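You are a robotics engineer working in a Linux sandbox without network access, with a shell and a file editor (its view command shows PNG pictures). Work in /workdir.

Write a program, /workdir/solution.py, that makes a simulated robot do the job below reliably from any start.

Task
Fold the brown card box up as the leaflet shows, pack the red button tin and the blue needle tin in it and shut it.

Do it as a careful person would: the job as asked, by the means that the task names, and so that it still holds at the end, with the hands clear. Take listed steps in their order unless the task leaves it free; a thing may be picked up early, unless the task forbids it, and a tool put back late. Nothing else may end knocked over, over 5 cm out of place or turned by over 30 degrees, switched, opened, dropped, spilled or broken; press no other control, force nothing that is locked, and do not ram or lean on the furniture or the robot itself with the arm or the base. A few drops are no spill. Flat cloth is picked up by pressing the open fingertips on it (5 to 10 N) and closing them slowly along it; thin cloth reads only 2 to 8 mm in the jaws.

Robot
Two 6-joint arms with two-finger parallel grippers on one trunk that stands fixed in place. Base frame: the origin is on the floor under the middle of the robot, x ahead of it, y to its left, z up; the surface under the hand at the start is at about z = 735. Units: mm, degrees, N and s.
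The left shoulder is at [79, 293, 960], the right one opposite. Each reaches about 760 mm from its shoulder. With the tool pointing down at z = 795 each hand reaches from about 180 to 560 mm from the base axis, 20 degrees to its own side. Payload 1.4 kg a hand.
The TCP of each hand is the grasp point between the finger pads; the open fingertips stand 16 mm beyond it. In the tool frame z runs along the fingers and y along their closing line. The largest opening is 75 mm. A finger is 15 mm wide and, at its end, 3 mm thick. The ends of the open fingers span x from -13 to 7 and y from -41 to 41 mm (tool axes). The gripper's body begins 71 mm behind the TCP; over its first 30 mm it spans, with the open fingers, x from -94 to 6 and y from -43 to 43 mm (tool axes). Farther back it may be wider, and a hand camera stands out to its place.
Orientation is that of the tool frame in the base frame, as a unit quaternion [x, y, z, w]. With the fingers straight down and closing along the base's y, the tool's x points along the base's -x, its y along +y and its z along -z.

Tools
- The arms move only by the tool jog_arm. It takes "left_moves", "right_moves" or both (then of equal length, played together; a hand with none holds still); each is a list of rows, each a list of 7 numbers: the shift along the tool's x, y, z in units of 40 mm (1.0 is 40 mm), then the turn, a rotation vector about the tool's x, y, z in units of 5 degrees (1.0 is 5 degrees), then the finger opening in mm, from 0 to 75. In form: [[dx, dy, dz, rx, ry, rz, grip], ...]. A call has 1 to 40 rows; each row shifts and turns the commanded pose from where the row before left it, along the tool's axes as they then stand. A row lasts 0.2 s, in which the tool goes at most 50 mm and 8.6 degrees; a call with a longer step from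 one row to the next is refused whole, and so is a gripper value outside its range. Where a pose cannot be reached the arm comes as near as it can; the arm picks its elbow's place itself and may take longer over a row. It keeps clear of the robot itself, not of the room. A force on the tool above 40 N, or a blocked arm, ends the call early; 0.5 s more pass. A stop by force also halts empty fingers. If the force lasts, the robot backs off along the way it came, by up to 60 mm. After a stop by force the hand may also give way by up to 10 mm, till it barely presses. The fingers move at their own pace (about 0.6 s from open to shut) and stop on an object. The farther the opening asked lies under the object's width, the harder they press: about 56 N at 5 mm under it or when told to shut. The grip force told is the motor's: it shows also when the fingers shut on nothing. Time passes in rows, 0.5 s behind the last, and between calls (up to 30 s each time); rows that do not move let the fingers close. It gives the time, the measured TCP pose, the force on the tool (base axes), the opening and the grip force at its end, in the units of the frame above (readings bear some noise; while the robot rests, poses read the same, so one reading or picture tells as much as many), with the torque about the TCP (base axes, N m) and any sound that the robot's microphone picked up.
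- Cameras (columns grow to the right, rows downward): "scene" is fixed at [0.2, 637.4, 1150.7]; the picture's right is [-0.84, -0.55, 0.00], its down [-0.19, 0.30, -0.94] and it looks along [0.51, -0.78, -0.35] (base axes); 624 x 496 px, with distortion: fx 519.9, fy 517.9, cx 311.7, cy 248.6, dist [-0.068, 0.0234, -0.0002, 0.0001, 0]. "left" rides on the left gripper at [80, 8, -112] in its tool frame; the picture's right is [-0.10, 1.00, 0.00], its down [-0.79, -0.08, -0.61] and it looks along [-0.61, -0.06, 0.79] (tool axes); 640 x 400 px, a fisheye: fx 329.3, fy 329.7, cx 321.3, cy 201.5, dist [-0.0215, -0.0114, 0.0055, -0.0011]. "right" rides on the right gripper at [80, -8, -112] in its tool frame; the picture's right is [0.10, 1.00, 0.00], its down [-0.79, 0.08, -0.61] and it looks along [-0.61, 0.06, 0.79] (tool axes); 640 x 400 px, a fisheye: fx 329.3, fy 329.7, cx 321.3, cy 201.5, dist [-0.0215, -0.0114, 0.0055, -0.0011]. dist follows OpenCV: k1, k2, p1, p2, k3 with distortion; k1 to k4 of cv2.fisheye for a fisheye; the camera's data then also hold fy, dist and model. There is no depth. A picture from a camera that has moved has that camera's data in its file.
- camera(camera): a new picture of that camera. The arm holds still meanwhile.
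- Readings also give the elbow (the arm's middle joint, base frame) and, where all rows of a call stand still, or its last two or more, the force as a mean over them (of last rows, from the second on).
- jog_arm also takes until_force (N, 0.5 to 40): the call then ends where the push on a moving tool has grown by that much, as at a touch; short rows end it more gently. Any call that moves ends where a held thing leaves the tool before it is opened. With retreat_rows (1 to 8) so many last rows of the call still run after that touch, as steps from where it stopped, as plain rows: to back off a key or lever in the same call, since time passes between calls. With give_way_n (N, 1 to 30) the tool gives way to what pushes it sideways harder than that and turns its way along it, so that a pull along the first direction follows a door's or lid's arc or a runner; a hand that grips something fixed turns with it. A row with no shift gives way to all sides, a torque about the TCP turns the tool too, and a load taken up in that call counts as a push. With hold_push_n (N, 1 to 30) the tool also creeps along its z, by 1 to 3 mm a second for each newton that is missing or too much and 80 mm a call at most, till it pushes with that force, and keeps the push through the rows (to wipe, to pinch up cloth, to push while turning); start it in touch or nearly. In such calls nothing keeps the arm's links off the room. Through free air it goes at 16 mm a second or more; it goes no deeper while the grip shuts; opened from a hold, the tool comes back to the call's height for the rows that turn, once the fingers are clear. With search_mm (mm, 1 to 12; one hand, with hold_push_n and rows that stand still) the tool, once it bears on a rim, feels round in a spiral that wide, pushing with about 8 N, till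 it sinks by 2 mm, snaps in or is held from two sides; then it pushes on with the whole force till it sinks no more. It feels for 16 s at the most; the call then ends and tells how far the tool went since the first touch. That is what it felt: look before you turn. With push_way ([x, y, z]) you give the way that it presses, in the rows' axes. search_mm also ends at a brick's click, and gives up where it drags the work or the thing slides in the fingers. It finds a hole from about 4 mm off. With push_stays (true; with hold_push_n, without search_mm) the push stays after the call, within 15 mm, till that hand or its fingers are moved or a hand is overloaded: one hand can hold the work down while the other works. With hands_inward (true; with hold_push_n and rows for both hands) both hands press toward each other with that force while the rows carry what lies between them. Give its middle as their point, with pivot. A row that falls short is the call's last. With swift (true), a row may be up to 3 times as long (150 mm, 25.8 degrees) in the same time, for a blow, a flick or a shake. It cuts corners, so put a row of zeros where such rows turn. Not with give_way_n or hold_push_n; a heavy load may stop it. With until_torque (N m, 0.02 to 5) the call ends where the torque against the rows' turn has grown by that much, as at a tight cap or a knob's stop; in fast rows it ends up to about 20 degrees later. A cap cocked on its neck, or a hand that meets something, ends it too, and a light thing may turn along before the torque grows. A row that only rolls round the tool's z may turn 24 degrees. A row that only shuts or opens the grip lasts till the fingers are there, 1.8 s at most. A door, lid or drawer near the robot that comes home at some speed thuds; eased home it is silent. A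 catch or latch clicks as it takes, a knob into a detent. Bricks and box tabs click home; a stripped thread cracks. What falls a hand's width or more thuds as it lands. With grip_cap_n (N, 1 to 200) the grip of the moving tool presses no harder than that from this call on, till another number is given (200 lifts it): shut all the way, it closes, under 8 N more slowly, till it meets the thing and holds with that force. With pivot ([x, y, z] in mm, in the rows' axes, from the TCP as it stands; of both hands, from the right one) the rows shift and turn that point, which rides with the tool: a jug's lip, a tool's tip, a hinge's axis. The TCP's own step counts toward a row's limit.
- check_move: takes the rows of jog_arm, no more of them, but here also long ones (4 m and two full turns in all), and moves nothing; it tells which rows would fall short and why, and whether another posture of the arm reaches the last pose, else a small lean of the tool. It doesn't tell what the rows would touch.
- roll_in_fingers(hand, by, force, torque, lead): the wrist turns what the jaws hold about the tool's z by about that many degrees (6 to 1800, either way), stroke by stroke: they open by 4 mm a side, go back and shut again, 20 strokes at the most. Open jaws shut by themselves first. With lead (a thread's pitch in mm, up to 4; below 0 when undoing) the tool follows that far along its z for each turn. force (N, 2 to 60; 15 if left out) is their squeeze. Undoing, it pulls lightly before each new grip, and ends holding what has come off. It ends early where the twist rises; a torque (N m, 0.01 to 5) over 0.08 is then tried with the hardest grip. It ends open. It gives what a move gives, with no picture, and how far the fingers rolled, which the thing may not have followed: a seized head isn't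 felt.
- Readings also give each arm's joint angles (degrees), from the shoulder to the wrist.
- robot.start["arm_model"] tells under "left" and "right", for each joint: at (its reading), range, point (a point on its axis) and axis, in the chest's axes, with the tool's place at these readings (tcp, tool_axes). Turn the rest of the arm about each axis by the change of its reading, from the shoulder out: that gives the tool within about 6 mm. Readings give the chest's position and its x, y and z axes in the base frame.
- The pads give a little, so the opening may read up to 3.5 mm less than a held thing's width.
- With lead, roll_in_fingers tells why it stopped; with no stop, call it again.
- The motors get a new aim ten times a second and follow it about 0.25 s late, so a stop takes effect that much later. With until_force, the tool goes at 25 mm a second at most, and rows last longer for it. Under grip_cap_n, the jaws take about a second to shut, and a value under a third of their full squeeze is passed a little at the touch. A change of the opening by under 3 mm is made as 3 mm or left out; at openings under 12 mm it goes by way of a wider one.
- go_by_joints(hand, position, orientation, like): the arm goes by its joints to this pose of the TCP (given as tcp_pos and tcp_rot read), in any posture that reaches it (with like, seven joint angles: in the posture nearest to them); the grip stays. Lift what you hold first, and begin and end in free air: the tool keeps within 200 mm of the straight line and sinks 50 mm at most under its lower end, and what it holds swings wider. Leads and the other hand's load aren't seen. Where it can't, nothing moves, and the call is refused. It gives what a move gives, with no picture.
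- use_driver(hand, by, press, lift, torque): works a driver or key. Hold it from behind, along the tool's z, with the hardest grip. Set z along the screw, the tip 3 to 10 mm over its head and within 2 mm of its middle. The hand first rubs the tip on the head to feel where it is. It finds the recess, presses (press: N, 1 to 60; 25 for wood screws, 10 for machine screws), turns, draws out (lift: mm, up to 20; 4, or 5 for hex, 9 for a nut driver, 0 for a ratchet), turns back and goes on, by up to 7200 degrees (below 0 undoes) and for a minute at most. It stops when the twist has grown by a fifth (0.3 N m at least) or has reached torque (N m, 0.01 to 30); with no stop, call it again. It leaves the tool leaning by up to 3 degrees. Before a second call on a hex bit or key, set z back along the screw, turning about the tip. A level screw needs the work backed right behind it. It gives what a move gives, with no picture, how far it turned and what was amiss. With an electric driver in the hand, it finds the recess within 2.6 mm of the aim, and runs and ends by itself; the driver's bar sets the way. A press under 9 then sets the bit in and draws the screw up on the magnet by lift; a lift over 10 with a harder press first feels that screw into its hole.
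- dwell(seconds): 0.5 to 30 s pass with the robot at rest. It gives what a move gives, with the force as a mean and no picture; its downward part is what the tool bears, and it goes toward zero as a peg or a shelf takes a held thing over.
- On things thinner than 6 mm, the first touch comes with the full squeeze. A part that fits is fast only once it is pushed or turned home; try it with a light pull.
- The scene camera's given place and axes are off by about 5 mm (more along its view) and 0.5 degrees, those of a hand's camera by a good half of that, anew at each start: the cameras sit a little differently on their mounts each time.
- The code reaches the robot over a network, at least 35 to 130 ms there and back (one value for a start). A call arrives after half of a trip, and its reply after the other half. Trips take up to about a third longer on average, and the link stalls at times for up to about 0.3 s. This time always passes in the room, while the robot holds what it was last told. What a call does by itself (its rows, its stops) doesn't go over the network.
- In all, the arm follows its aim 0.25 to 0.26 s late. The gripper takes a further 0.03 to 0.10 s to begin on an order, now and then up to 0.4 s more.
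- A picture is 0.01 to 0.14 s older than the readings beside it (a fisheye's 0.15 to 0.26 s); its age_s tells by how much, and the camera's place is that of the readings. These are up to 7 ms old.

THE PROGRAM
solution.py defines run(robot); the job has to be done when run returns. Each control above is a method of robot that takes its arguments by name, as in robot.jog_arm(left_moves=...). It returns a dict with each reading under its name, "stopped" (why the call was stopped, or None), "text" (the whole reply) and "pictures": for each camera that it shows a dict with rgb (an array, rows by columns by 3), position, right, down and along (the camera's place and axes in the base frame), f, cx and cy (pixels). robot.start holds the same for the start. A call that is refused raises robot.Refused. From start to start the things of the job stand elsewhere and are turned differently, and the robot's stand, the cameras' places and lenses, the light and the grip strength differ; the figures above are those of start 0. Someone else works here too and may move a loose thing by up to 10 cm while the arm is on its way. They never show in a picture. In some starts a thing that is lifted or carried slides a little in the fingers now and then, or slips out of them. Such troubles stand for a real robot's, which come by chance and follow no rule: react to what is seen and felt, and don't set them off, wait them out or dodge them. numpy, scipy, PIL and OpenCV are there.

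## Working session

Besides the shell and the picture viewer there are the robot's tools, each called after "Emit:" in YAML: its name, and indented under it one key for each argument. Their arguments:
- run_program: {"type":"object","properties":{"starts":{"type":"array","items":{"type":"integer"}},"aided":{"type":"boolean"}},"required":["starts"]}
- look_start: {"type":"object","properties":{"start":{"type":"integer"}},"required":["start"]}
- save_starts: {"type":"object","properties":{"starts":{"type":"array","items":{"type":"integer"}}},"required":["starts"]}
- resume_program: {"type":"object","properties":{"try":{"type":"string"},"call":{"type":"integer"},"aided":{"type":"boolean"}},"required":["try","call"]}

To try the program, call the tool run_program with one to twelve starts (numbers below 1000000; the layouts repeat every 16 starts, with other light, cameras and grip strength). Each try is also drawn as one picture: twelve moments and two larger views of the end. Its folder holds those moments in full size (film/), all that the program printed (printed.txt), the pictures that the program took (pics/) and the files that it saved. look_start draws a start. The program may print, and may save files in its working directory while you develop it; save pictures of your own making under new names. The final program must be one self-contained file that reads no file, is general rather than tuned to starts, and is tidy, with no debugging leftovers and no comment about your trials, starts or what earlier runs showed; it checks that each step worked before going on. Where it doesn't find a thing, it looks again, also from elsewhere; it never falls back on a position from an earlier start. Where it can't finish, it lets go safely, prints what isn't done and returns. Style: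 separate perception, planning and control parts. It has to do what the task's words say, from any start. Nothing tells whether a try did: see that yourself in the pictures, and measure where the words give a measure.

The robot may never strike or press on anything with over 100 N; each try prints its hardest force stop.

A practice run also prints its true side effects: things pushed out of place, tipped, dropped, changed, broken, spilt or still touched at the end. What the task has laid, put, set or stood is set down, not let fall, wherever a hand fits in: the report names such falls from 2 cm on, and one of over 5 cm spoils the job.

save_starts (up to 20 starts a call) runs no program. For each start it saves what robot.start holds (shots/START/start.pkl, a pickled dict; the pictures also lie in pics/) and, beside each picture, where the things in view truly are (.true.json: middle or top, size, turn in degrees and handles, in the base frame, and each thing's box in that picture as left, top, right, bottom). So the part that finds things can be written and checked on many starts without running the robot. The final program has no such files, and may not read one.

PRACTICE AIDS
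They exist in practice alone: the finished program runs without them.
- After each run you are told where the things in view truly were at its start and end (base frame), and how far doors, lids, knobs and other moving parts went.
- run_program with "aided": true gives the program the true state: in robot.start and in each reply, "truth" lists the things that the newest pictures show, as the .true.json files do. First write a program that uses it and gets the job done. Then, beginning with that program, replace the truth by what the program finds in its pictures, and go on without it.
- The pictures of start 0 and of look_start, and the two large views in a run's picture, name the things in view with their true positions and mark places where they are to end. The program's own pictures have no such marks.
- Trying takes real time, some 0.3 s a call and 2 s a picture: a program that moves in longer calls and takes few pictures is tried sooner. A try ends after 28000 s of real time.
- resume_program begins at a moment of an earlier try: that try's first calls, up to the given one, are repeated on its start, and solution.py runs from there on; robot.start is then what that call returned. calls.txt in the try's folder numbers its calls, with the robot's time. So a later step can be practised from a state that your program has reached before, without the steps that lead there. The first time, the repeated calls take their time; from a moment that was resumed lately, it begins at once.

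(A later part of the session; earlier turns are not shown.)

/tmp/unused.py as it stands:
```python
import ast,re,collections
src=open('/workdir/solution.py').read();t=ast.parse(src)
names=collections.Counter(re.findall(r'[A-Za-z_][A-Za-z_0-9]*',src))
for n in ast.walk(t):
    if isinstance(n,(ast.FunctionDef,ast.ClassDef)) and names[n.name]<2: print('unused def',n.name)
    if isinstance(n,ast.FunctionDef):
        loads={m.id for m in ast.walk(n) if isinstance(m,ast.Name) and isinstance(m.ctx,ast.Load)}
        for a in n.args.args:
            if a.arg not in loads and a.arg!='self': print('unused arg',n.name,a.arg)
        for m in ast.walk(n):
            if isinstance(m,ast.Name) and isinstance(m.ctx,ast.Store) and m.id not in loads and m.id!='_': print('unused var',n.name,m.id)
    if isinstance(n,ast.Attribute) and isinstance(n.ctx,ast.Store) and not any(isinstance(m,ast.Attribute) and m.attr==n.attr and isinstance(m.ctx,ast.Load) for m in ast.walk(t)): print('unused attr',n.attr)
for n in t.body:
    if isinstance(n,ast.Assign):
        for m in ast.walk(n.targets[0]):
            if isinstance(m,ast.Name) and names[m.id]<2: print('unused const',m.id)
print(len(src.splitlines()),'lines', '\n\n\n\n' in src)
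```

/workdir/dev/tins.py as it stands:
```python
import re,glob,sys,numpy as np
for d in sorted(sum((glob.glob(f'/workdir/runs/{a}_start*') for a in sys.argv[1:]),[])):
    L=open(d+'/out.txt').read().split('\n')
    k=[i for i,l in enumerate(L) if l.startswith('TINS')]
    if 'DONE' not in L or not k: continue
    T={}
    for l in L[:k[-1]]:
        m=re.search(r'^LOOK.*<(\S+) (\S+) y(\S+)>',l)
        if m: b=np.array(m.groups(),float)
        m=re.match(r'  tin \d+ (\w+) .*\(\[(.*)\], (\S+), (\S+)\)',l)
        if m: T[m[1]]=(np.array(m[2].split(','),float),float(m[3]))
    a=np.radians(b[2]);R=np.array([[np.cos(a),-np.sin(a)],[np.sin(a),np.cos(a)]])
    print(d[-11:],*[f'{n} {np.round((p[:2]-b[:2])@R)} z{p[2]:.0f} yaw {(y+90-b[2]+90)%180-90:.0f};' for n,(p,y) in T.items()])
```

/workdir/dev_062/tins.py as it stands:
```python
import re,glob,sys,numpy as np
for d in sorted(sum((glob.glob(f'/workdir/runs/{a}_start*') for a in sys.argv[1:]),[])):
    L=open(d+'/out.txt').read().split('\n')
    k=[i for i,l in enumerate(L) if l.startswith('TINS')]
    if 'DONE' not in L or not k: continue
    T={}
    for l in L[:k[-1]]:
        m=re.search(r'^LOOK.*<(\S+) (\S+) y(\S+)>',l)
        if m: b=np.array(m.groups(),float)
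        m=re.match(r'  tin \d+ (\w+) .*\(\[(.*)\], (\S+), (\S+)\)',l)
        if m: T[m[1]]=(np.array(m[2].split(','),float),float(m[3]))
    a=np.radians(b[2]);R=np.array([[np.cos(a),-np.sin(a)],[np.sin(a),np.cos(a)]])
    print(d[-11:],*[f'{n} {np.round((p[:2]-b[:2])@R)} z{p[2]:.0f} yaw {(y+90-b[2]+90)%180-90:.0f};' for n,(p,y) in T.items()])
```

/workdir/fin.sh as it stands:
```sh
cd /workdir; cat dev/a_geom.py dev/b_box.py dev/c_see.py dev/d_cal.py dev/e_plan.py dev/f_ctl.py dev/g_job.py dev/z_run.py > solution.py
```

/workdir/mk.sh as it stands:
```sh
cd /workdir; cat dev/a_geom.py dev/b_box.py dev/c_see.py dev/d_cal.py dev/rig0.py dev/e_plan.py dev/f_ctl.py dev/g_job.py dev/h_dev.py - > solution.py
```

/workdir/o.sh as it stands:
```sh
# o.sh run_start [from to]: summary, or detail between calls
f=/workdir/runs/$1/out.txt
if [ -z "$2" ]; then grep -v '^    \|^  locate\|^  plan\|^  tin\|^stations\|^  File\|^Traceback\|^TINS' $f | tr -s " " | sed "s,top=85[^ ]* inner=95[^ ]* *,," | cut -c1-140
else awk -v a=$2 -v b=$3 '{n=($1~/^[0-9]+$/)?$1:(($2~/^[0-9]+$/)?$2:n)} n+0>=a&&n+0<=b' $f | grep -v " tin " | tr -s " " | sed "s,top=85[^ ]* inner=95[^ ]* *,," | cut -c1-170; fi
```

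Emit:
resume_program:
  try: "064_start35"
  call: 547
  aided: true

```text
start 35: the program ran to its end; ended at 1073 s after 136 calls; force stops 0; side effects: none; picture: runs/066_start35/film.png
truly, at the start (base frame, mm): brown card box middle [453.0, -28.0, 736.0], turned -121.0 degrees; red button tin middle [614.0, 155.0, 744.0], turned -143.0 degrees; brown card box inside top [454.0, -29.0, 738.0], turned -121.0 degrees; blue needle tin middle [301.0, -177.0, 744.0], turned -105.0 degrees; brown card box right side middle [401.0, -114.0, 736.0], turned to -0.0 degrees (shut 90.0, open 0.0); brown card box right front ear middle [313.0, -61.0, 736.0], turned to -0.0 degrees (shut 90.0, open 0.0); brown card box right back ear middle [487.0, -166.0, 736.0], turned to 0.0 degrees (shut 90.0, open 0.0); brown card box front wall middle [366.0, 25.0, 736.0], turned to -0.0 degrees (shut 90.0, open 0.0); brown card box back wall middle [539.0, -80.0, 736.0], turned to -0.0 degrees (shut 90.0, open 0.0); brown card box wall top middle [342.0, 39.0, 736.0], turned to -0.0 degrees (shut 90.0, open 0.0); brown card box right lid wing middle [578.0, -209.0, 736.0], turned to 0.0 degrees (shut 90.0, open 0.0); brown card box inner wall middle [318.0, 53.0, 736.0], turned to 0.0 degrees (shut 90.0, open 0.0); brown card box lid middle [622.0, -129.0, 736.0], turned to 0.0 degrees (shut 90.0, open 0.0); brown card box left side middle [505.0, 59.0, 736.0], turned to -0.0 degrees (shut 90.0, open 0.0); brown card box left front ear middle [417.0, 112.0, 736.0], turned to -0.0 degrees (shut 90.0, open 0.0); brown card box left back ear middle [591.0, 7.0, 736.0], turned to 0.0 degrees (shut 90.0, open 0.0)
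truly, at the end (base frame, mm): brown card box middle [408.0, 52.0, 736.0], turned -167.0 degrees; brown card box wall top middle [392.0, 124.0, 786.0], turned to 88.5 degrees (shut 90.0, open 0.0); brown card box front wall middle [391.0, 127.0, 761.0], turned to 89.4 degrees (shut 90.0, open 0.0); brown card box lid flap middle [393.0, 116.0, 763.0], turned to 86.1 degrees (shut 90.0, open 0.0); brown card box inner wall middle [393.0, 121.0, 761.0], turned to 90.9 degrees (shut 90.0, open 0.0); brown card box lid middle [409.0, 46.0, 784.0], turned to 93.4 degrees (shut 90.0, open 0.0); brown card box right back ear middle [376.0, -30.0, 761.0], turned to 89.5 degrees (shut 90.0, open 0.0); brown card box right lid wing middle [338.0, 33.0, 766.0], turned to 89.2 degrees (shut 90.0, open 0.0); brown card box right side middle [333.0, 36.0, 761.0], turned to 90.3 degrees (shut 90.0, open 0.0); brown card box back wall middle [424.0, -23.0, 761.0], turned to 87.5 degrees (shut 90.0, open 0.0); brown card box left side middle [482.0, 69.0, 761.0], turned to 90.2 degrees (shut 90.0, open 0.0)
truly, parts that move: brown card box right side turns from 90 (shut) to 0 (open) degrees: -0 at the start, -0 to 160.3 on the way, 90.3 at the end; brown card box right front ear turns from 90 (shut) to 0 (open) degrees: -0 at the start, -76.8 to 146 on the way, 89.6 at the end; brown card box right back ear turns from 90 (shut) to 0 (open) degrees: 0 at the start, -76.8 to 155.3 on the way, 89.5 at the end; brown card box front wall turns from 90 (shut) to 0 (open) degrees: -0 at the start, -0 to 90.6 on the way, 89.4 at the end; brown card box back wall turns from 90 (shut) to 0 (open) degrees: -0 at the start, -0.5 to 90.6 on the way, 87.5 at the end; brown card box wall top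 turns from 90 (shut) to 0 (open) degrees: -0 at the start, -1.2 to 97.3 on the way, 88.5 at the end; brown card box right lid wing turns from 90 (shut) to 0 (open) degrees: 0 at the start, 0 to 167.7 on the way, 89.2 at the end; brown card box inner wall turns from 90 (shut) to 0 (open) degrees: 0 at the start, -1.3 to 110.6 on the way, 90.9 at the end
```

```bash
cd /workdir; cp -r dev dev_066; sh fin.sh; sh o.sh 065_start34 | grep -v haul | cut -c1-100; sh o.sh 066_start35 | grep -v haul | cut -c1-100; python3 dev/tins.py 065;python3 dev/tins.py 066; python3 /tmp/unused.py; awk 'length>120' solution.py
```

```text
LOOK 426 t689 [360 -5 y0]<373 8 y3> q0.62 rw=97/97
LOOK 441 t712 [404 58 y-68]<411 70 y-66> q0.77
LOOK 466 t756 [407 57 y-68]<413 68 y-65> q0.64 flap=63/66
LOOK 487 t794 [406 54 y-68]<414 67 y-65> q0.71 back=7/9 lid=1/-2 rw=88/89
LOOK 505 t836 [406 53 y-67]<414 66 y-65> q0.68 back=39/41 lid=2/0
 carry red [430.6 77.9 736.9]
LOOK 525 t870 [407 55 y-67]<414 66 y-65> q0.65 lid=6/0 flap=57/65 lbe=103/96
 carry blue [387.4 31.8 736.9]
LOOK 552 t909 [407 54 y-68]<414 66 y-65> q0.67 lid=6/0 flap=51/65 lbe=107/96 rbe=100/93
LOOK 586 t954 [408 53 y-67]<415 65 y-65> q0.86 back=90/87 lid=90/88 flap=63/90 lbe=107/89 rbe=100/90
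LOOK 601 t981 [410 50 y-67]<415 65 y-65> q0.80 back=86/87 lid=93/93 lbe=107/89 rbe=100/90
DONE
real 518 cpu 49 checks 34
folding up the back wall: the right arm has no room
LOOK 569 t888 [409 64 y-77]<406 58 y-77> q0.62 back=6/7 lid=2/0 rbe=97/91
LOOK 587 t926 [411 61 y-77]<407 57 y-77> q0.66 back=42/43 lid=5/4 rbe=92/91
 carry red [439.7 81. 734.6]
LOOK 607 t965 [410 60 y-77]<407 57 y-77> q0.70
 carry blue [386.6 40.4 734.6]
LOOK 634 t1002 [410 60 y-77]<407 57 y-77> q0.71 rbe=98/91
LOOK 668 t1045 [414 56 y-77]<408 52 y-77> q0.89 back=89/87 lid=92/92 flap=88/88 lbe=98/89 rbe=97/90
LOOK 683 t1073 [415 56 y-77]<408 52 y-77> q0.79 back=85/88 lid=95/93 lbe=98/89 rbe=97/90
DONE
real 321 cpu 43 checks 25
065_start34 blue [  9. -27.] z747 yaw 89; red [-19.  31.] z747 yaw -69;
066_start35 blue [ 10. -32.] z747 yaw -90; red [-17.  32.] z747 yaw 26;
unused def run
2142 lines False
```

```bash
cd /workdir; sh mk.sh </dev/null
```

```text
(no output)
```

Emit:
run_program:
  starts: [38,39,40,41,42,43,44,45,46,47,48,49]
  aided: true

```text
start 38: the program ran to its end; ended at 1000 s after 609 calls; force stops 0; side effects: none; picture: runs/067_start38/film.png
truly, at the start (base frame, mm): brown card box middle [367.0, 34.0, 736.0], turned -86.0 degrees; red button tin middle [380.0, 276.0, 744.0], turned -96.0 degrees; brown card box inside top [369.0, 34.0, 738.0], turned -86.0 degrees; blue needle tin middle [378.0, -196.0, 744.0], turned -66.0 degrees; brown card box right front ear middle [272.0, -74.0, 736.0], turned to -0.0 degrees (shut 90.0, open 0.0); brown card box right side middle [375.0, -67.0, 736.0], turned to -0.0 degrees (shut 90.0, open 0.0); brown card box front wall middle [266.0, 27.0, 736.0], turned to -0.0 degrees (shut 90.0, open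 0.0); brown card box wall top middle [238.0, 25.0, 736.0], turned to -0.0 degrees (shut 90.0, open 0.0); brown card box right back ear middle [475.0, -59.0, 736.0], turned to 0.0 degrees (shut 90.0, open 0.0); brown card box inner wall middle [211.0, 23.0, 736.0], turned to 0.0 degrees (shut 90.0, open 0.0); brown card box left side middle [360.0, 135.0, 736.0], turned to -0.0 degrees (shut 90.0, open 0.0); brown card box left front ear middle [258.0, 127.0, 736.0], turned to -0.0 degrees (shut 90.0, open 0.0); brown card box back wall middle [468.0, 42.0, 736.0], turned to -0.0 degrees (shut 90.0, open 0.0); brown card box left back ear middle [460.0, 142.0, 736.0], turned to 0.0 degrees (shut 90.0, open 0.0); brown card box right lid wing middle [574.0, -42.0, 736.0], turned to 0.0 degrees (shut 90.0, open 0.0); brown card box left lid wing middle [560.0, 139.0, 736.0], turned to 0.0 degrees (shut 90.0, open 0.0)
truly, at the end (base frame, mm): brown card box middle [416.0, 46.0, 736.0], turned -159.0 degrees; brown card box wall top middle [390.0, 114.0, 786.0], turned to 88.2 degrees (shut 90.0, open 0.0); brown card box lid flap middle [393.0, 107.0, 765.0], turned to 87.0 degrees (shut 90.0, open 0.0); brown card box front wall middle [388.0, 118.0, 761.0], turned to 89.4 degrees (shut 90.0, open 0.0); brown card box inner wall middle [391.0, 111.0, 762.0], turned to 91.0 degrees (shut 90.0, open 0.0); brown card box lid middle [418.0, 39.0, 785.0], turned to 92.6 degrees (shut 90.0, open 0.0); brown card box right back ear middle [396.0, -40.0, 761.0], turned to 89.5 degrees (shut 90.0, open 0.0); brown card box right lid wing middle [350.0, 16.0, 767.0], turned to 89.2 degrees (shut 90.0, open 0.0); brown card box right side middle [344.0, 18.0, 761.0], turned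 to 90.1 degrees (shut 90.0, open 0.0); brown card box back wall middle [444.0, -27.0, 761.0], turned to 87.4 degrees (shut 90.0, open 0.0); brown card box left side middle [487.0, 73.0, 761.0], turned to 90.1 degrees (shut 90.0, open 0.0)
truly, parts that move: brown card box right front ear turns from 90 (shut) to 0 (open) degrees: -0 at the start, -73.7 to 145.5 on the way, 89.6 at the end; brown card box right side turns from 90 (shut) to 0 (open) degrees: -0 at the start, -0 to 159.4 on the way, 90.1 at the end; brown card box front wall turns from 90 (shut) to 0 (open) degrees: -0 at the start, -0 to 90.6 on the way, 89.4 at the end; brown card box wall top turns from 90 (shut) to 0 (open) degrees: -0 at the start, -1.3 to 88.4 on the way, 88.2 at the end; brown card box right back ear turns from 90 (shut) to 0 (open) degrees: 0 at the start, -73.7 to 159.6 on the way, 89.5 at the end; brown card box inner wall turns from 90 (shut) to 0 (open) degrees: 0 at the start, -1 to 108.3 on the way, 91 at the end; brown card box left side turns from 90 (shut) to 0 (open) degrees: -0 at the start, -0 to 160.7 on the way, 90.1 at the end; brown card box left front ear turns from 90 (shut) to 0 (open) degrees: -0 at the start, -78.1 to 146 on the way, 89.6 at the end

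start 39: the program ran to its end; ended at 1086 s after 659 calls; force stops 0; side effects: none; picture: runs/067_start39/film.png
truly, at the start (base frame, mm): brown card box middle [444.0, -2.0, 736.0], turned -59.0 degrees; red button tin middle [414.0, 222.0, 744.0], turned -79.0 degrees; brown card box inside top [446.0, -1.0, 738.0], turned -59.0 degrees; blue needle tin middle [429.0, -236.0, 744.0], turned -95.0 degrees; brown card box left side middle [391.0, 84.0, 736.0], turned to -0.0 degrees (shut 90.0, open 0.0); brown card box left front ear middle [304.0, 31.0, 736.0], turned to -0.0 degrees (shut 90.0, open 0.0); brown card box left back ear middle [477.0, 137.0, 736.0], turned to 0.0 degrees (shut 90.0, open 0.0); brown card box inner wall middle [310.0, -84.0, 736.0], turned to 0.0 degrees (shut 90.0, open 0.0); brown card box front wall middle [358.0, -55.0, 736.0], turned to -0.0 degrees (shut 90.0, open 0.0); brown card box wall top middle [334.0, -69.0, 736.0], turned to -0.0 degrees (shut 90.0, open 0.0); brown card box right front ear middle [409.0, -142.0, 736.0], turned to -0.0 degrees (shut 90.0, open 0.0); brown card box back wall middle [530.0, 51.0, 736.0], turned to -0.0 degrees (shut 90.0, open 0.0); brown card box left lid wing middle [568.0, 180.0, 736.0], turned to 0.0 degrees (shut 90.0, open 0.0); brown card box right side middle [497.0, -88.0, 736.0], turned to -0.0 degrees (shut 90.0, open 0.0); brown card box lid middle [612.0, 101.0, 736.0], turned to 0.0 degrees (shut 90.0, open 0.0); brown card box right back ear middle [583.0, -35.0, 736.0], turned to 0.0 degrees (shut 90.0, open 0.0)
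truly, at the end (base frame, mm): brown card box middle [411.0, 39.0, 736.0], turned -160.0 degrees; brown card box wall top middle [385.0, 109.0, 786.0], turned to 88.2 degrees (shut 90.0, open 0.0); brown card box lid flap middle [388.0, 101.0, 765.0], turned to 87.0 degrees (shut 90.0, open 0.0); brown card box front wall middle [384.0, 112.0, 761.0], turned to 89.4 degrees (shut 90.0, open 0.0); brown card box inner wall middle [387.0, 105.0, 762.0], turned to 91.0 degrees (shut 90.0, open 0.0); brown card box lid middle [413.0, 33.0, 785.0], turned to 92.6 degrees (shut 90.0, open 0.0); brown card box right back ear middle [389.0, -46.0, 761.0], turned to 89.4 degrees (shut 90.0, open 0.0); brown card box right lid wing middle [344.0, 11.0, 767.0], turned to 88.9 degrees (shut 90.0, open 0.0); brown card box back wall middle [437.0, -34.0, 761.0], turned to 87.5 degrees (shut 90.0, open 0.0); brown card box right side middle [338.0, 13.0, 761.0], turned to 89.3 degrees (shut 90.0, open 0.0); brown card box left side middle [483.0, 66.0, 761.0], turned to 89.4 degrees (shut 90.0, open 0.0)
truly, parts that move: brown card box left side turns from 90 (shut) to 0 (open) degrees: -0 at the start, -0 to 160.4 on the way, 89.4 at the end; brown card box left front ear turns from 90 (shut) to 0 (open) degrees: -0 at the start, -76.9 to 140.5 on the way, 89.6 at the end; brown card box left back ear turns from 90 (shut) to 0 (open) degrees: 0 at the start, -76.9 to 165 on the way, 89.4 at the end; brown card box inner wall turns from 90 (shut) to 0 (open) degrees: 0 at the start, -1.2 to 101.8 on the way, 91 at the end; brown card box front wall turns from 90 (shut) to 0 (open) degrees: -0 at the start, -0 to 90.5 on the way, 89.4 at the end; brown card box wall top turns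 from 90 (shut) to 0 (open) degrees: -0 at the start, -1.6 to 96.7 on the way, 88.2 at the end; brown card box right front ear turns from 90 (shut) to 0 (open) degrees: -0 at the start, -59.8 to 146.3 on the way, 89.6 at the end; brown card box back wall turns from 90 (shut) to 0 (open) degrees: -0 at the start, -1.4 to 90.6 on the way, 87.5 at the end

start 40: the program ran to its end; ended at 1289 s after 800 calls; force stops 1, the hardest at 42 N; side effects: none; picture: runs/067_start40/film.png
truly, at the start (base frame, mm): brown card box middle [396.0, -109.0, 736.0], turned -110.0 degrees; red button tin middle [364.0, 161.0, 744.0], turned -72.0 degrees; brown card box inside top [397.0, -110.0, 738.0], turned -110.0 degrees; blue needle tin middle [358.0, -352.0, 744.0], turned -121.0 degrees; brown card box left front ear middle [334.0, 21.0, 736.0], turned to -0.0 degrees (shut 90.0, open 0.0); brown card box right side middle [361.0, -204.0, 736.0], turned to -0.0 degrees (shut 90.0, open 0.0); brown card box left side middle [430.0, -14.0, 736.0], turned to -0.0 degrees (shut 90.0, open 0.0); brown card box wall top middle [274.0, -65.0, 736.0], turned to -0.0 degrees (shut 90.0, open 0.0); brown card box front wall middle [300.0, -75.0, 736.0], turned to -0.0 degrees (shut 90.0, open 0.0); brown card box inner wall middle [248.0, -56.0, 736.0], turned to 0.0 degrees (shut 90.0, open 0.0); brown card box right back ear middle [456.0, -238.0, 736.0], turned to 0.0 degrees (shut 90.0, open 0.0); brown card box right front ear middle [265.0, -169.0, 736.0], turned to -0.0 degrees (shut 90.0, open 0.0); brown card box back wall middle [491.0, -144.0, 736.0], turned to -0.0 degrees (shut 90.0, open 0.0); brown card box left back ear middle [525.0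, -49.0, 736.0], turned to 0.0 degrees (shut 90.0, open 0.0); brown card box right lid wing middle [553.0, -263.0, 736.0], turned to 0.0 degrees (shut 90.0, open 0.0); brown card box lid middle [581.0, -176.0, 736.0], turned to 0.0 degrees (shut 90.0, open 0.0)
truly, at the end (base frame, mm): brown card box middle [397.0, 68.0, 736.0], turned -163.0 degrees; red button tin middle [424.0, 82.0, 747.0], turned -93.0 degrees; brown card box inside top [398.0, 66.0, 738.0], turned -163.0 degrees; blue needle tin middle [374.0, 42.0, 747.0], turned -73.0 degrees; brown card box right lid wing middle [367.0, -84.0, 834.0], turned to 90.6 degrees (shut 90.0, open 0.0); brown card box lid flap middle [447.0, -99.0, 905.0], turned to 56.4 degrees (shut 90.0, open 0.0); brown card box lid middle [440.0, -78.0, 823.0], turned to 36.1 degrees (shut 90.0, open 0.0); brown card box wall top middle [376.0, 138.0, 786.0], turned to 88.4 degrees (shut 90.0, open 0.0); brown card box front wall middle [375.0, 141.0, 761.0], turned to 89.4 degrees (shut 90.0, open 0.0); brown card box inner wall middle [377.0, 135.0, 761.0], turned to 90.8 degrees (shut 90.0, open 0.0); brown card box right back ear middle [370.0, -15.0, 761.0], turned to 94.2 degrees (shut 90.0, open 0.0); brown card box left lid wing middle [502.0, -44.0, 834.0], turned to 100.3 degrees (shut 90.0, open 0.0); brown card box back wall middle [425.0, -27.0, 748.0], turned to 27.5 degrees (shut 90.0, open 0.0); brown card box right side middle [324.0, 46.0, 761.0], turned to 89.1 degrees (shut 90.0, open 0.0); brown card box left side middle [470.0, 89.0, 761.0], turned to 91.6 degrees (shut 90.0, open 0.0); brown card box left back ear middle [464.0, 15.0, 760.0], turned to 97.2 degrees (shut 90.0, open 0.0)
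truly, parts that move: brown card box left front ear turns from 90 (shut) to 0 (open) degrees: -0 at the start, -72 to 142.9 on the way, 89.6 at the end; brown card box right side turns from 90 (shut) to 0 (open) degrees: -0 at the start, -0 to 160.7 on the way, 89.1 at the end; brown card box left side turns from 90 (shut) to 0 (open) degrees: -0 at the start, -0 to 158.8 on the way, 91.6 at the end; brown card box wall top turns from 90 (shut) to 0 (open) degrees: -0 at the start, -1.6 to 97.3 on the way, 88.4 at the end; brown card box front wall turns from 90 (shut) to 0 (open) degrees: -0 at the start, -0 to 90.6 on the way, 89.4 at the end; brown card box inner wall turns from 90 (shut) to 0 (open) degrees: 0 at the start, -1.2 to 110.4 on the way, 90.8 at the end; brown card box right back ear turns from 90 (shut) to 0 (open) degrees: 0 at the start, -78 to 160.7 on the way, 94.2 at the end; brown card box right front ear turns from 90 (shut) to 0 (open) degrees: -0 at the start, -78.1 to 147.4 on the way, 89.6 at the end

start 41: the program ran to its end; ended at 1116 s after 663 calls; force stops 0; side effects: none; picture: runs/067_start41/film.png
truly, at the start (base frame, mm): brown card box middle [343.0, -89.0, 736.0], turned -82.0 degrees; red button tin middle [312.0, 124.0, 744.0], turned -109.0 degrees; brown card box inside top [344.0, -89.0, 738.0], turned -82.0 degrees; blue needle tin middle [298.0, -319.0, 744.0], turned -74.0 degrees; brown card box left front ear middle [227.0, -3.0, 736.0], turned to -0.0 degrees (shut 90.0, open 0.0); brown card box left side middle [329.0, 11.0, 736.0], turned to -0.0 degrees (shut 90.0, open 0.0); brown card box front wall middle [242.0, -103.0, 736.0], turned to -0.0 degrees (shut 90.0, open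 0.0); brown card box right side middle [356.0, -189.0, 736.0], turned to -0.0 degrees (shut 90.0, open 0.0); brown card box right front ear middle [255.0, -203.0, 736.0], turned to -0.0 degrees (shut 90.0, open 0.0); brown card box wall top middle [215.0, -107.0, 736.0], turned to -0.0 degrees (shut 90.0, open 0.0); brown card box inner wall middle [187.0, -110.0, 736.0], turned to 0.0 degrees (shut 90.0, open 0.0); brown card box left back ear middle [428.0, 25.0, 736.0], turned to 0.0 degrees (shut 90.0, open 0.0); brown card box right back ear middle [456.0, -175.0, 736.0], turned to 0.0 degrees (shut 90.0, open 0.0); brown card box back wall middle [443.0, -75.0, 736.0], turned to -0.0 degrees (shut 90.0, open 0.0); brown card box left lid wing middle [529.0, 28.0, 736.0], turned to 0.0 degrees (shut 90.0, open 0.0); brown card box right lid wing middle [554.0, -151.0, 736.0], turned to 0.0 degrees (shut 90.0, open 0.0)
truly, at the end (base frame, mm): brown card box middle [400.0, 52.0, 736.0], turned -157.0 degrees; brown card box wall top middle [372.0, 120.0, 786.0], turned to 88.6 degrees (shut 90.0, open 0.0); brown card box front wall middle [371.0, 123.0, 761.0], turned to 89.4 degrees (shut 90.0, open 0.0); brown card box lid flap middle [375.0, 112.0, 763.0], turned to 85.7 degrees (shut 90.0, open 0.0); brown card box inner wall middle [373.0, 117.0, 761.0], turned to 91.0 degrees (shut 90.0, open 0.0); brown card box lid middle [403.0, 46.0, 784.0], turned to 93.5 degrees (shut 90.0, open 0.0); brown card box right back ear middle [384.0, -35.0, 761.0], turned to 89.4 degrees (shut 90.0, open 0.0); brown card box right lid wing middle [336.0, 20.0, 765.0], turned to 89.4 degrees (shut 90.0, open 0.0); brown card box back wall middle [431.0, -19.0, 761.0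], turned to 87.5 degrees (shut 90.0, open 0.0); brown card box right side middle [330.0, 22.0, 761.0], turned to 90.1 degrees (shut 90.0, open 0.0); brown card box left lid wing middle [467.0, 75.0, 766.0], turned to 96.3 degrees (shut 90.0, open 0.0); brown card box left side middle [471.0, 82.0, 761.0], turned to 90.1 degrees (shut 90.0, open 0.0); small orange t-shirt middle [501.0, 468.0, 766.0], its own corners (two of the hem, then the upper outer ends) [[469.0, 457.0, 744.0], [495.0, 450.0, 736.0], [559.0, 382.0, 736.0], [474.0, 568.0, 737.0]], the middle of its top edge [545.0, 485.0, 737.0], 21% lying open; card box leaflet middle [768.0, -95.0, 868.0], turned -96.0 degrees
truly, parts that move: brown card box left front ear turns from 90 (shut) to 0 (open) degrees: -0 at the start, -75.2 to 147 on the way, 89.6 at the end; brown card box left side turns from 90 (shut) to 0 (open) degrees: -0 at the start, -0 to 159.8 on the way, 90.1 at the end; brown card box front wall turns from 90 (shut) to 0 (open) degrees: -0 at the start, -0 to 90.6 on the way, 89.4 at the end; brown card box right side turns from 90 (shut) to 0 (open) degrees: -0 at the start, -0 to 160.4 on the way, 90.1 at the end; brown card box right front ear turns from 90 (shut) to 0 (open) degrees: -0 at the start, -77 to 148.1 on the way, 89.6 at the end; brown card box wall top turns from 90 (shut) to 0 (open) degrees: -0 at the start, -1.6 to 96.6 on the way, 88.6 at the end; brown card box inner wall turns from 90 (shut) to 0 (open) degrees: 0 at the start, -1.2 to 110.9 on the way, 91 at the end; brown card box left back ear turns from 90 (shut) to 0 (open) degrees: 0 at the start, -75.1 to 166.6 on the way, 89.4 at the end

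start 42: the program ran to its end; ended at 1026 s after 637 calls; force stops 0; side effects: none; picture: runs/067_start42/film.png
truly, at the start (base frame, mm): brown card box middle [426.0, 3.0, 736.0], turned -116.0 degrees; red button tin middle [418.0, 220.0, 744.0], turned -57.0 degrees; brown card box inside top [428.0, 2.0, 738.0], turned -116.0 degrees; blue needle tin middle [421.0, -219.0, 744.0], turned -66.0 degrees; small orange t-shirt middle [601.0, 568.0, 766.0], its own corners (two of the hem, then the upper outer ends) [[569.0, 557.0, 744.0], [595.0, 550.0, 736.0], [659.0, 482.0, 736.0], [574.0, 668.0, 737.0]], the middle of its top edge [645.0, 585.0, 737.0], 21% lying open; brown card box left front ear middle [377.0, 138.0, 736.0], turned to -0.0 degrees (shut 90.0, open 0.0); small folded t-shirt middle [408.0, 827.0, 766.0], turned -89.0 degrees
truly, at the end (base frame, mm): brown card box middle [412.0, 57.0, 736.0], turned -158.0 degrees; brown card box wall top middle [384.0, 125.0, 786.0], turned to 88.5 degrees (shut 90.0, open 0.0); brown card box lid flap middle [387.0, 117.0, 765.0], turned to 87.0 degrees (shut 90.0, open 0.0); brown card box front wall middle [383.0, 128.0, 761.0], turned to 89.4 degrees (shut 90.0, open 0.0); brown card box inner wall middle [386.0, 121.0, 761.0], turned to 90.7 degrees (shut 90.0, open 0.0); brown card box lid middle [414.0, 50.0, 785.0], turned to 92.6 degrees (shut 90.0, open 0.0); brown card box right back ear middle [394.0, -30.0, 761.0], turned to 89.4 degrees (shut 90.0, open 0.0); brown card box right lid wing middle [346.0, 26.0, 767.0], turned to 89.2 degrees (shut 90.0, open 0.0); brown card box right side middle [341.0, 28.0, 761.0], turned to 89.5 degrees (shut 90.0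, open 0.0); brown card box left lid wing middle [478.0, 79.0, 767.0], turned to 94.9 degrees (shut 90.0, open 0.0); brown card box back wall middle [441.0, -15.0, 761.0], turned to 87.4 degrees (shut 90.0, open 0.0); brown card box left side middle [482.0, 85.0, 761.0], turned to 90.3 degrees (shut 90.0, open 0.0)
truly, parts that move: brown card box left front ear turns from 90 (shut) to 0 (open) degrees: -0 at the start, -70.6 to 145.6 on the way, 89.6 at the end; brown card box inner wall turns from 90 (shut) to 0 (open) degrees: 0 at the start, -0.9 to 102.1 on the way, 90.7 at the end; brown card box right side turns from 90 (shut) to 0 (open) degrees: -0 at the start, -0 to 160.4 on the way, 89.5 at the end; brown card box wall top turns from 90 (shut) to 0 (open) degrees: -0 at the start, -1.2 to 88.7 on the way, 88.5 at the end; brown card box right back ear turns from 90 (shut) to 0 (open) degrees: 0 at the start, -77 to 148.9 on the way, 89.4 at the end; brown card box right front ear turns from 90 (shut) to 0 (open) degrees: -0 at the start, -77 to 148.3 on the way, 89.6 at the end; brown card box front wall turns from 90 (shut) to 0 (open) degrees: -0 at the start, -0 to 90.5 on the way, 89.4 at the end; brown card box left side turns from 90 (shut) to 0 (open) degrees: -0 at the start, -0 to 158.4 on the way, 90.3 at the end

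start 43: the program ran to its end; ended at 1062 s after 631 calls; force stops 0; side effects: none; picture: runs/067_start43/film.png
truly, at the start (base frame, mm): brown card box middle [392.0, -56.0, 736.0], turned -57.0 degrees; red button tin middle [370.0, 209.0, 744.0], turned -119.0 degrees; brown card box inside top [393.0, -55.0, 738.0], turned -57.0 degrees; blue needle tin middle [372.0, -290.0, 744.0], turned -107.0 degrees; brown card box right front ear middle [360.0, -196.0, 736.0], turned to -0.0 degrees (shut 90.0, open 0.0); brown card box left side middle [337.0, 29.0, 736.0], turned to -0.0 degrees (shut 90.0, open 0.0); brown card box wall top middle [283.0, -126.0, 736.0], turned to -0.0 degrees (shut 90.0, open 0.0); brown card box front wall middle [307.0, -111.0, 736.0], turned to -0.0 degrees (shut 90.0, open 0.0); brown card box inner wall middle [260.0, -141.0, 736.0], turned to 0.0 degrees (shut 90.0, open 0.0); brown card box left back ear middle [422.0, 83.0, 736.0], turned to 0.0 degrees (shut 90.0, open 0.0); brown card box right side middle [447.0, -141.0, 736.0], turned to -0.0 degrees (shut 90.0, open 0.0); brown card box left front ear middle [251.0, -26.0, 736.0], turned to -0.0 degrees (shut 90.0, open 0.0); brown card box back wall middle [477.0, -1.0, 736.0], turned to -0.0 degrees (shut 90.0, open 0.0); brown card box left lid wing middle [512.0, 129.0, 736.0], turned to 0.0 degrees (shut 90.0, open 0.0); brown card box right back ear middle [531.0, -86.0, 736.0], turned to 0.0 degrees (shut 90.0, open 0.0); brown card box lid middle [558.0, 51.0, 736.0], turned to 0.0 degrees (shut 90.0, open 0.0)
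truly, at the end (base frame, mm): brown card box middle [411.0, 46.0, 736.0], turned -160.0 degrees; brown card box wall top middle [385.0, 115.0, 786.0], turned to 88.2 degrees (shut 90.0, open 0.0); brown card box lid flap middle [388.0, 108.0, 765.0], turned to 87.1 degrees (shut 90.0, open 0.0); brown card box front wall middle [384.0, 119.0, 761.0], turned to 89.4 degrees (shut 90.0, open 0.0); brown card box inner wall middle [386.0, 112.0, 762.0], turned to 91.0 degrees (shut 90.0, open 0.0); brown card box lid middle [413.0, 40.0, 785.0], turned to 92.6 degrees (shut 90.0, open 0.0); brown card box right back ear middle [390.0, -39.0, 761.0], turned to 89.7 degrees (shut 90.0, open 0.0); brown card box right lid wing middle [344.0, 18.0, 767.0], turned to 89.0 degrees (shut 90.0, open 0.0); brown card box back wall middle [438.0, -26.0, 761.0], turned to 87.4 degrees (shut 90.0, open 0.0); brown card box right side middle [339.0, 20.0, 761.0], turned to 90.2 degrees (shut 90.0, open 0.0); brown card box left side middle [482.0, 73.0, 761.0], turned to 90.2 degrees (shut 90.0, open 0.0); small orange t-shirt middle [551.0, 518.0, 766.0], its own corners (two of the hem, then the upper outer ends) [[519.0, 507.0, 744.0], [545.0, 500.0, 736.0], [609.0, 432.0, 736.0], [524.0, 618.0, 737.0]], the middle of its top edge [595.0, 535.0, 737.0], 21% lying open
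truly, parts that move: brown card box right front ear turns from 90 (shut) to 0 (open) degrees: -0 at the start, -70.8 to 148.1 on the way, 89.6 at the end; brown card box left side turns from 90 (shut) to 0 (open) degrees: -0 at the start, -0 to 160.6 on the way, 90.2 at the end; brown card box wall top turns from 90 (shut) to 0 (open) degrees: -0 at the start, -1.5 to 97.2 on the way, 88.2 at the end; brown card box front wall turns from 90 (shut) to 0 (open) degrees: -0 at the start, -0 to 90.6 on the way, 89.4 at the end; brown card box inner wall turns from 90 (shut) to 0 (open) degrees: 0 at the start, -1.1 to 107.8 on the way, 91 at the end; brown card box left back ear turns from 90 (shut) to 0 (open) degrees: 0 at the start, -77.5 to 165.5 on the way, 89.4 at the end; brown card box right side turns from 90 (shut) to 0 (open) degrees: -0 at the start, -0 to 158.4 on the way, 90.2 at the end; brown card box left front ear turns from 90 (shut) to 0 (open) degrees: -0 at the start, -77.6 to 145.3 on the way, 89.6 at the end

start 44: the program ran to its end; ended at 1045 s after 626 calls; force stops 0; side effects: none; picture: runs/067_start44/film.png
truly, at the start (base frame, mm): brown card box middle [427.0, 3.0, 736.0], turned -53.0 degrees; red button tin middle [410.0, 261.0, 744.0], turned -70.0 degrees; brown card box inside top [429.0, 4.0, 738.0], turned -53.0 degrees; blue needle tin middle [398.0, -247.0, 744.0], turned -104.0 degrees; brown card box inner wall middle [302.0, -92.0, 736.0], turned to 0.0 degrees (shut 90.0, open 0.0); brown card box wall top middle [324.0, -75.0, 736.0], turned to -0.0 degrees (shut 90.0, open 0.0); brown card box front wall middle [347.0, -58.0, 736.0], turned to -0.0 degrees (shut 90.0, open 0.0);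 brown card box left front ear middle [285.0, 22.0, 736.0], turned to -0.0 degrees (shut 90.0, open 0.0); brown card box right front ear middle [407.0, -139.0, 736.0], turned to -0.0 degrees (shut 90.0, open 0.0); brown card box left side middle [366.0, 84.0, 736.0], turned to -0.0 degrees (shut 90.0, open 0.0); brown card box right side middle [488.0, -77.0, 736.0], turned to -0.0 degrees (shut 90.0, open 0.0); brown card box back wall middle [508.0, 64.0, 736.0], turned to -0.0 degrees (shut 90.0, open 0.0); brown card box left back ear middle [446.0, 145.0, 736.0], turned to 0.0 degrees (shut 90.0, open 0.0); brown card box right back ear middle [568.0, -16.0, 736.0], turned to 0.0 degrees (shut 90.0, open 0.0); small orange t-shirt middle [601.0, 568.0, 766.0], its own corners (two of the hem, then the upper outer ends) [[569.0, 557.0, 744.0], [595.0, 550.0, 736.0], [659.0, 482.0, 736.0], [574.0, 668.0, 737.0]], the middle of its top edge [645.0, 585.0, 737.0], 21% lying open
truly, at the end (base frame, mm): brown card box middle [397.0, 55.0, 736.0], turned -158.0 degrees; brown card box wall top middle [370.0, 124.0, 786.0], turned to 88.2 degrees (shut 90.0, open 0.0); brown card box lid flap middle [373.0, 116.0, 766.0], turned to 87.1 degrees (shut 90.0, open 0.0); brown card box front wall middle [369.0, 127.0, 761.0], turned to 89.4 degrees (shut 90.0, open 0.0); brown card box inner wall middle [371.0, 120.0, 762.0], turned to 91.0 degrees (shut 90.0, open 0.0); brown card box lid middle [400.0, 49.0, 786.0], turned to 92.5 degrees (shut 90.0, open 0.0); brown card box right back ear middle [379.0, -31.0, 761.0], turned to 89.4 degrees (shut 90.0, open 0.0); brown card box right lid wing middle [331.0, 25.0, 767.0], turned to 88.8 degrees (shut 90.0, open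 0.0); brown card box back wall middle [426.0, -17.0, 761.0], turned to 87.4 degrees (shut 90.0, open 0.0); brown card box right side middle [326.0, 27.0, 761.0], turned to 90.2 degrees (shut 90.0, open 0.0); brown card box left side middle [468.0, 84.0, 761.0], turned to 90.2 degrees (shut 90.0, open 0.0)
truly, parts that move: brown card box inner wall turns from 90 (shut) to 0 (open) degrees: 0 at the start, -0.2 to 110.6 on the way, 91 at the end; brown card box wall top turns from 90 (shut) to 0 (open) degrees: -0 at the start, -0.5 to 97.3 on the way, 88.2 at the end; brown card box front wall turns from 90 (shut) to 0 (open) degrees: -0 at the start, -0 to 90.6 on the way, 89.4 at the end; brown card box left front ear turns from 90 (shut) to 0 (open) degrees: -0 at the start, -77 to 146.3 on the way, 89.6 at the end; brown card box right front ear turns from 90 (shut) to 0 (open) degrees: -0 at the start, -56.1 to 148 on the way, 89.6 at the end; brown card box left side turns from 90 (shut) to 0 (open) degrees: -0 at the start, -0 to 160.4 on the way, 90.2 at the end; brown card box right side turns from 90 (shut) to 0 (open) degrees: -0 at the start, -0 to 154 on the way, 90.2 at the end; brown card box back wall turns from 90 (shut) to 0 (open) degrees: -0 at the start, -0.5 to 90.6 on the way, 87.4 at the end

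start 45: the program ran to its end; ended at 1077 s after 646 calls; force stops 0; side effects: none; picture: runs/067_start45/film.png
truly, at the start (base frame, mm): brown card box middle [445.0, 45.0, 736.0], turned -96.0 degrees; red button tin middle [393.0, 287.0, 744.0], turned -103.0 degrees; brown card box inside top [447.0, 45.0, 738.0], turned -96.0 degrees; blue needle tin middle [432.0, -208.0, 744.0], turned -80.0 degrees; brown card box left front ear middle [354.0, 157.0, 736.0], turned to -0.0 degrees (shut 90.0, open 0.0); brown card box inner wall middle [289.0, 63.0, 736.0], turned to 0.0 degrees (shut 90.0, open 0.0); brown card box wall top middle [317.0, 60.0, 736.0], turned to -0.0 degrees (shut 90.0, open 0.0); brown card box front wall middle [344.0, 57.0, 736.0], turned to -0.0 degrees (shut 90.0, open 0.0); brown card box left side middle [456.0, 146.0, 736.0], turned to -0.0 degrees (shut 90.0, open 0.0); brown card box right front ear middle [332.0, -44.0, 736.0], turned to -0.0 degrees (shut 90.0, open 0.0); brown card box right side middle [434.0, -55.0, 736.0], turned to -0.0 degrees (shut 90.0, open 0.0); brown card box left back ear middle [556.0, 134.0, 736.0], turned to 0.0 degrees (shut 90.0, open 0.0); brown card box back wall middle [546.0, 34.0, 736.0], turned to -0.0 degrees (shut 90.0, open 0.0); brown card box right back ear middle [534.0, -66.0, 736.0], turned to 0.0 degrees (shut 90.0, open 0.0)
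truly, at the end (base frame, mm): brown card box middle [411.0, 48.0, 736.0], turned -158.0 degrees; brown card box wall top middle [384.0, 116.0, 786.0], turned to 88.5 degrees (shut 90.0, open 0.0); brown card box lid flap middle [387.0, 109.0, 765.0], turned to 87.0 degrees (shut 90.0, open 0.0); brown card box front wall middle [383.0, 119.0, 761.0], turned to 89.4 degrees (shut 90.0, open 0.0); brown card box inner wall middle [386.0, 113.0, 761.0], turned to 90.7 degrees (shut 90.0, open 0.0); brown card box lid middle [414.0, 41.0, 785.0], turned to 92.7 degrees (shut 90.0, open 0.0); brown card box right back ear middle [392.0, -38.0, 761.0], turned to 89.8 degrees (shut 90.0, open 0.0); brown card box right lid wing middle [345.0, 18.0, 767.0], turned to 88.8 degrees (shut 90.0, open 0.0); brown card box right side middle [340.0, 20.0, 761.0], turned to 90.2 degrees (shut 90.0, open 0.0); brown card box back wall middle [440.0, -24.0, 761.0], turned to 87.4 degrees (shut 90.0, open 0.0); brown card box left side middle [482.0, 76.0, 761.0], turned to 90.2 degrees (shut 90.0, open 0.0)
truly, parts that move: brown card box left front ear turns from 90 (shut) to 0 (open) degrees: -0 at the start, -71.8 to 144.9 on the way, 89.6 at the end; brown card box inner wall turns from 90 (shut) to 0 (open) degrees: 0 at the start, -0.3 to 110.2 on the way, 90.7 at the end; brown card box wall top turns from 90 (shut) to 0 (open) degrees: -0 at the start, -0.3 to 97.4 on the way, 88.5 at the end; brown card box front wall turns from 90 (shut) to 0 (open) degrees: -0 at the start, -0 to 90.6 on the way, 89.4 at the end; brown card box left side turns from 90 (shut) to 0 (open) degrees: -0 at the start, -0 to 158.8 on the way, 90.2 at the end; brown card box right front ear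 turns from 90 (shut) to 0 (open) degrees: -0 at the start, -70.5 to 143.7 on the way, 89.6 at the end; brown card box right side turns from 90 (shut) to 0 (open) degrees: -0 at the start, -0 to 158.5 on the way, 90.2 at the end; brown card box left back ear turns from 90 (shut) to 0 (open) degrees: 0 at the start, -71.8 to 165.5 on the way, 89.4 at the end

start 46: the program ran to its end; ended at 1035 s after 703 calls; force stops 1, the hardest at 54 N; side effects: none; picture: runs/067_start46/film.png
truly, at the start (base frame, mm): brown card box middle [400.0, -67.0, 736.0], turned -121.0 degrees; red button tin middle [341.0, 190.0, 744.0], turned -90.0 degrees; brown card box inside top [401.0, -68.0, 738.0], turned -121.0 degrees; blue needle tin middle [346.0, -268.0, 744.0], turned -83.0 degrees; brown card box left front ear middle [364.0, 72.0, 736.0], turned to -0.0 degrees (shut 90.0, open 0.0); brown card box wall top middle [289.0, -1.0, 736.0], turned to -0.0 degrees (shut 90.0, open 0.0); brown card box inner wall middle [266.0, 13.0, 736.0], turned to 0.0 degrees (shut 90.0, open 0.0); brown card box front wall middle [313.0, -15.0, 736.0], turned to -0.0 degrees (shut 90.0, open 0.0); brown card box left side middle [452.0, 19.0, 736.0], turned to -0.0 degrees (shut 90.0, open 0.0); brown card box right side middle [348.0, -154.0, 736.0], turned to -0.0 degrees (shut 90.0, open 0.0); brown card box right back ear middle [434.0, -206.0, 736.0], turned to 0.0 degrees (shut 90.0, open 0.0); brown card box right front ear middle [260.0, -101.0, 736.0], turned to -0.0 degrees (shut 90.0, open 0.0); brown card box left back ear middle [538.0, -33.0, 736.0], turned to 0.0 degrees (shut 90.0, open 0.0); brown card box back wall middle [487.0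, -120.0, 736.0], turned to -0.0 degrees (shut 90.0, open 0.0); brown card box right lid wing middle [525.0, -248.0, 736.0], turned to 0.0 degrees (shut 90.0, open 0.0); brown card box lid middle [569.0, -169.0, 736.0], turned to 0.0 degrees (shut 90.0, open 0.0)
truly, at the end (base frame, mm): brown card box middle [406.0, 41.0, 736.0], turned -160.0 degrees; red button tin middle [429.0, 66.0, 747.0], turned -131.0 degrees; brown card box inside top [406.0, 39.0, 738.0], turned -160.0 degrees; blue needle tin middle [223.0, -238.0, 744.0], turned -164.0 degrees; brown card box right lid wing middle [389.0, -122.0, 839.0], turned to 89.4 degrees (shut 90.0, open 0.0); brown card box wall top middle [380.0, 110.0, 786.0], turned to 88.5 degrees (shut 90.0, open 0.0); brown card box front wall middle [379.0, 113.0, 761.0], turned to 89.4 degrees (shut 90.0, open 0.0); brown card box lid flap middle [474.0, -144.0, 897.0], turned to 63.4 degrees (shut 90.0, open 0.0); brown card box inner wall middle [381.0, 106.0, 761.0], turned to 90.6 degrees (shut 90.0, open 0.0); brown card box lid middle [461.0, -108.0, 824.0], turned to 7.4 degrees (shut 90.0, open 0.0); brown card box right side middle [334.0, 14.0, 761.0], turned to 89.5 degrees (shut 90.0, open 0.0); brown card box left side middle [477.0, 67.0, 761.0], turned to 90.0 degrees (shut 90.0, open 0.0); brown card box right back ear middle [385.0, -44.0, 761.0], turned to 91.8 degrees (shut 90.0, open 0.0); brown card box left lid wing middle [522.0, -73.0, 839.0], turned to 95.5 degrees (shut 90.0, open 0.0); brown card box back wall middle [438.0, -48.0, 753.0], turned to 42.3 degrees (shut 90.0, open 0.0); small orange t-shirt middle [551.0, 518.0, 766.0], its own corners (two of the hem, then the upper outer ends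) [[519.0, 507.0, 744.0], [545.0, 500.0, 736.0], [609.0, 432.0, 736.0], [524.0, 618.0, 737.0]], the middle of its top edge [595.0, 535.0, 737.0], 21% lying open
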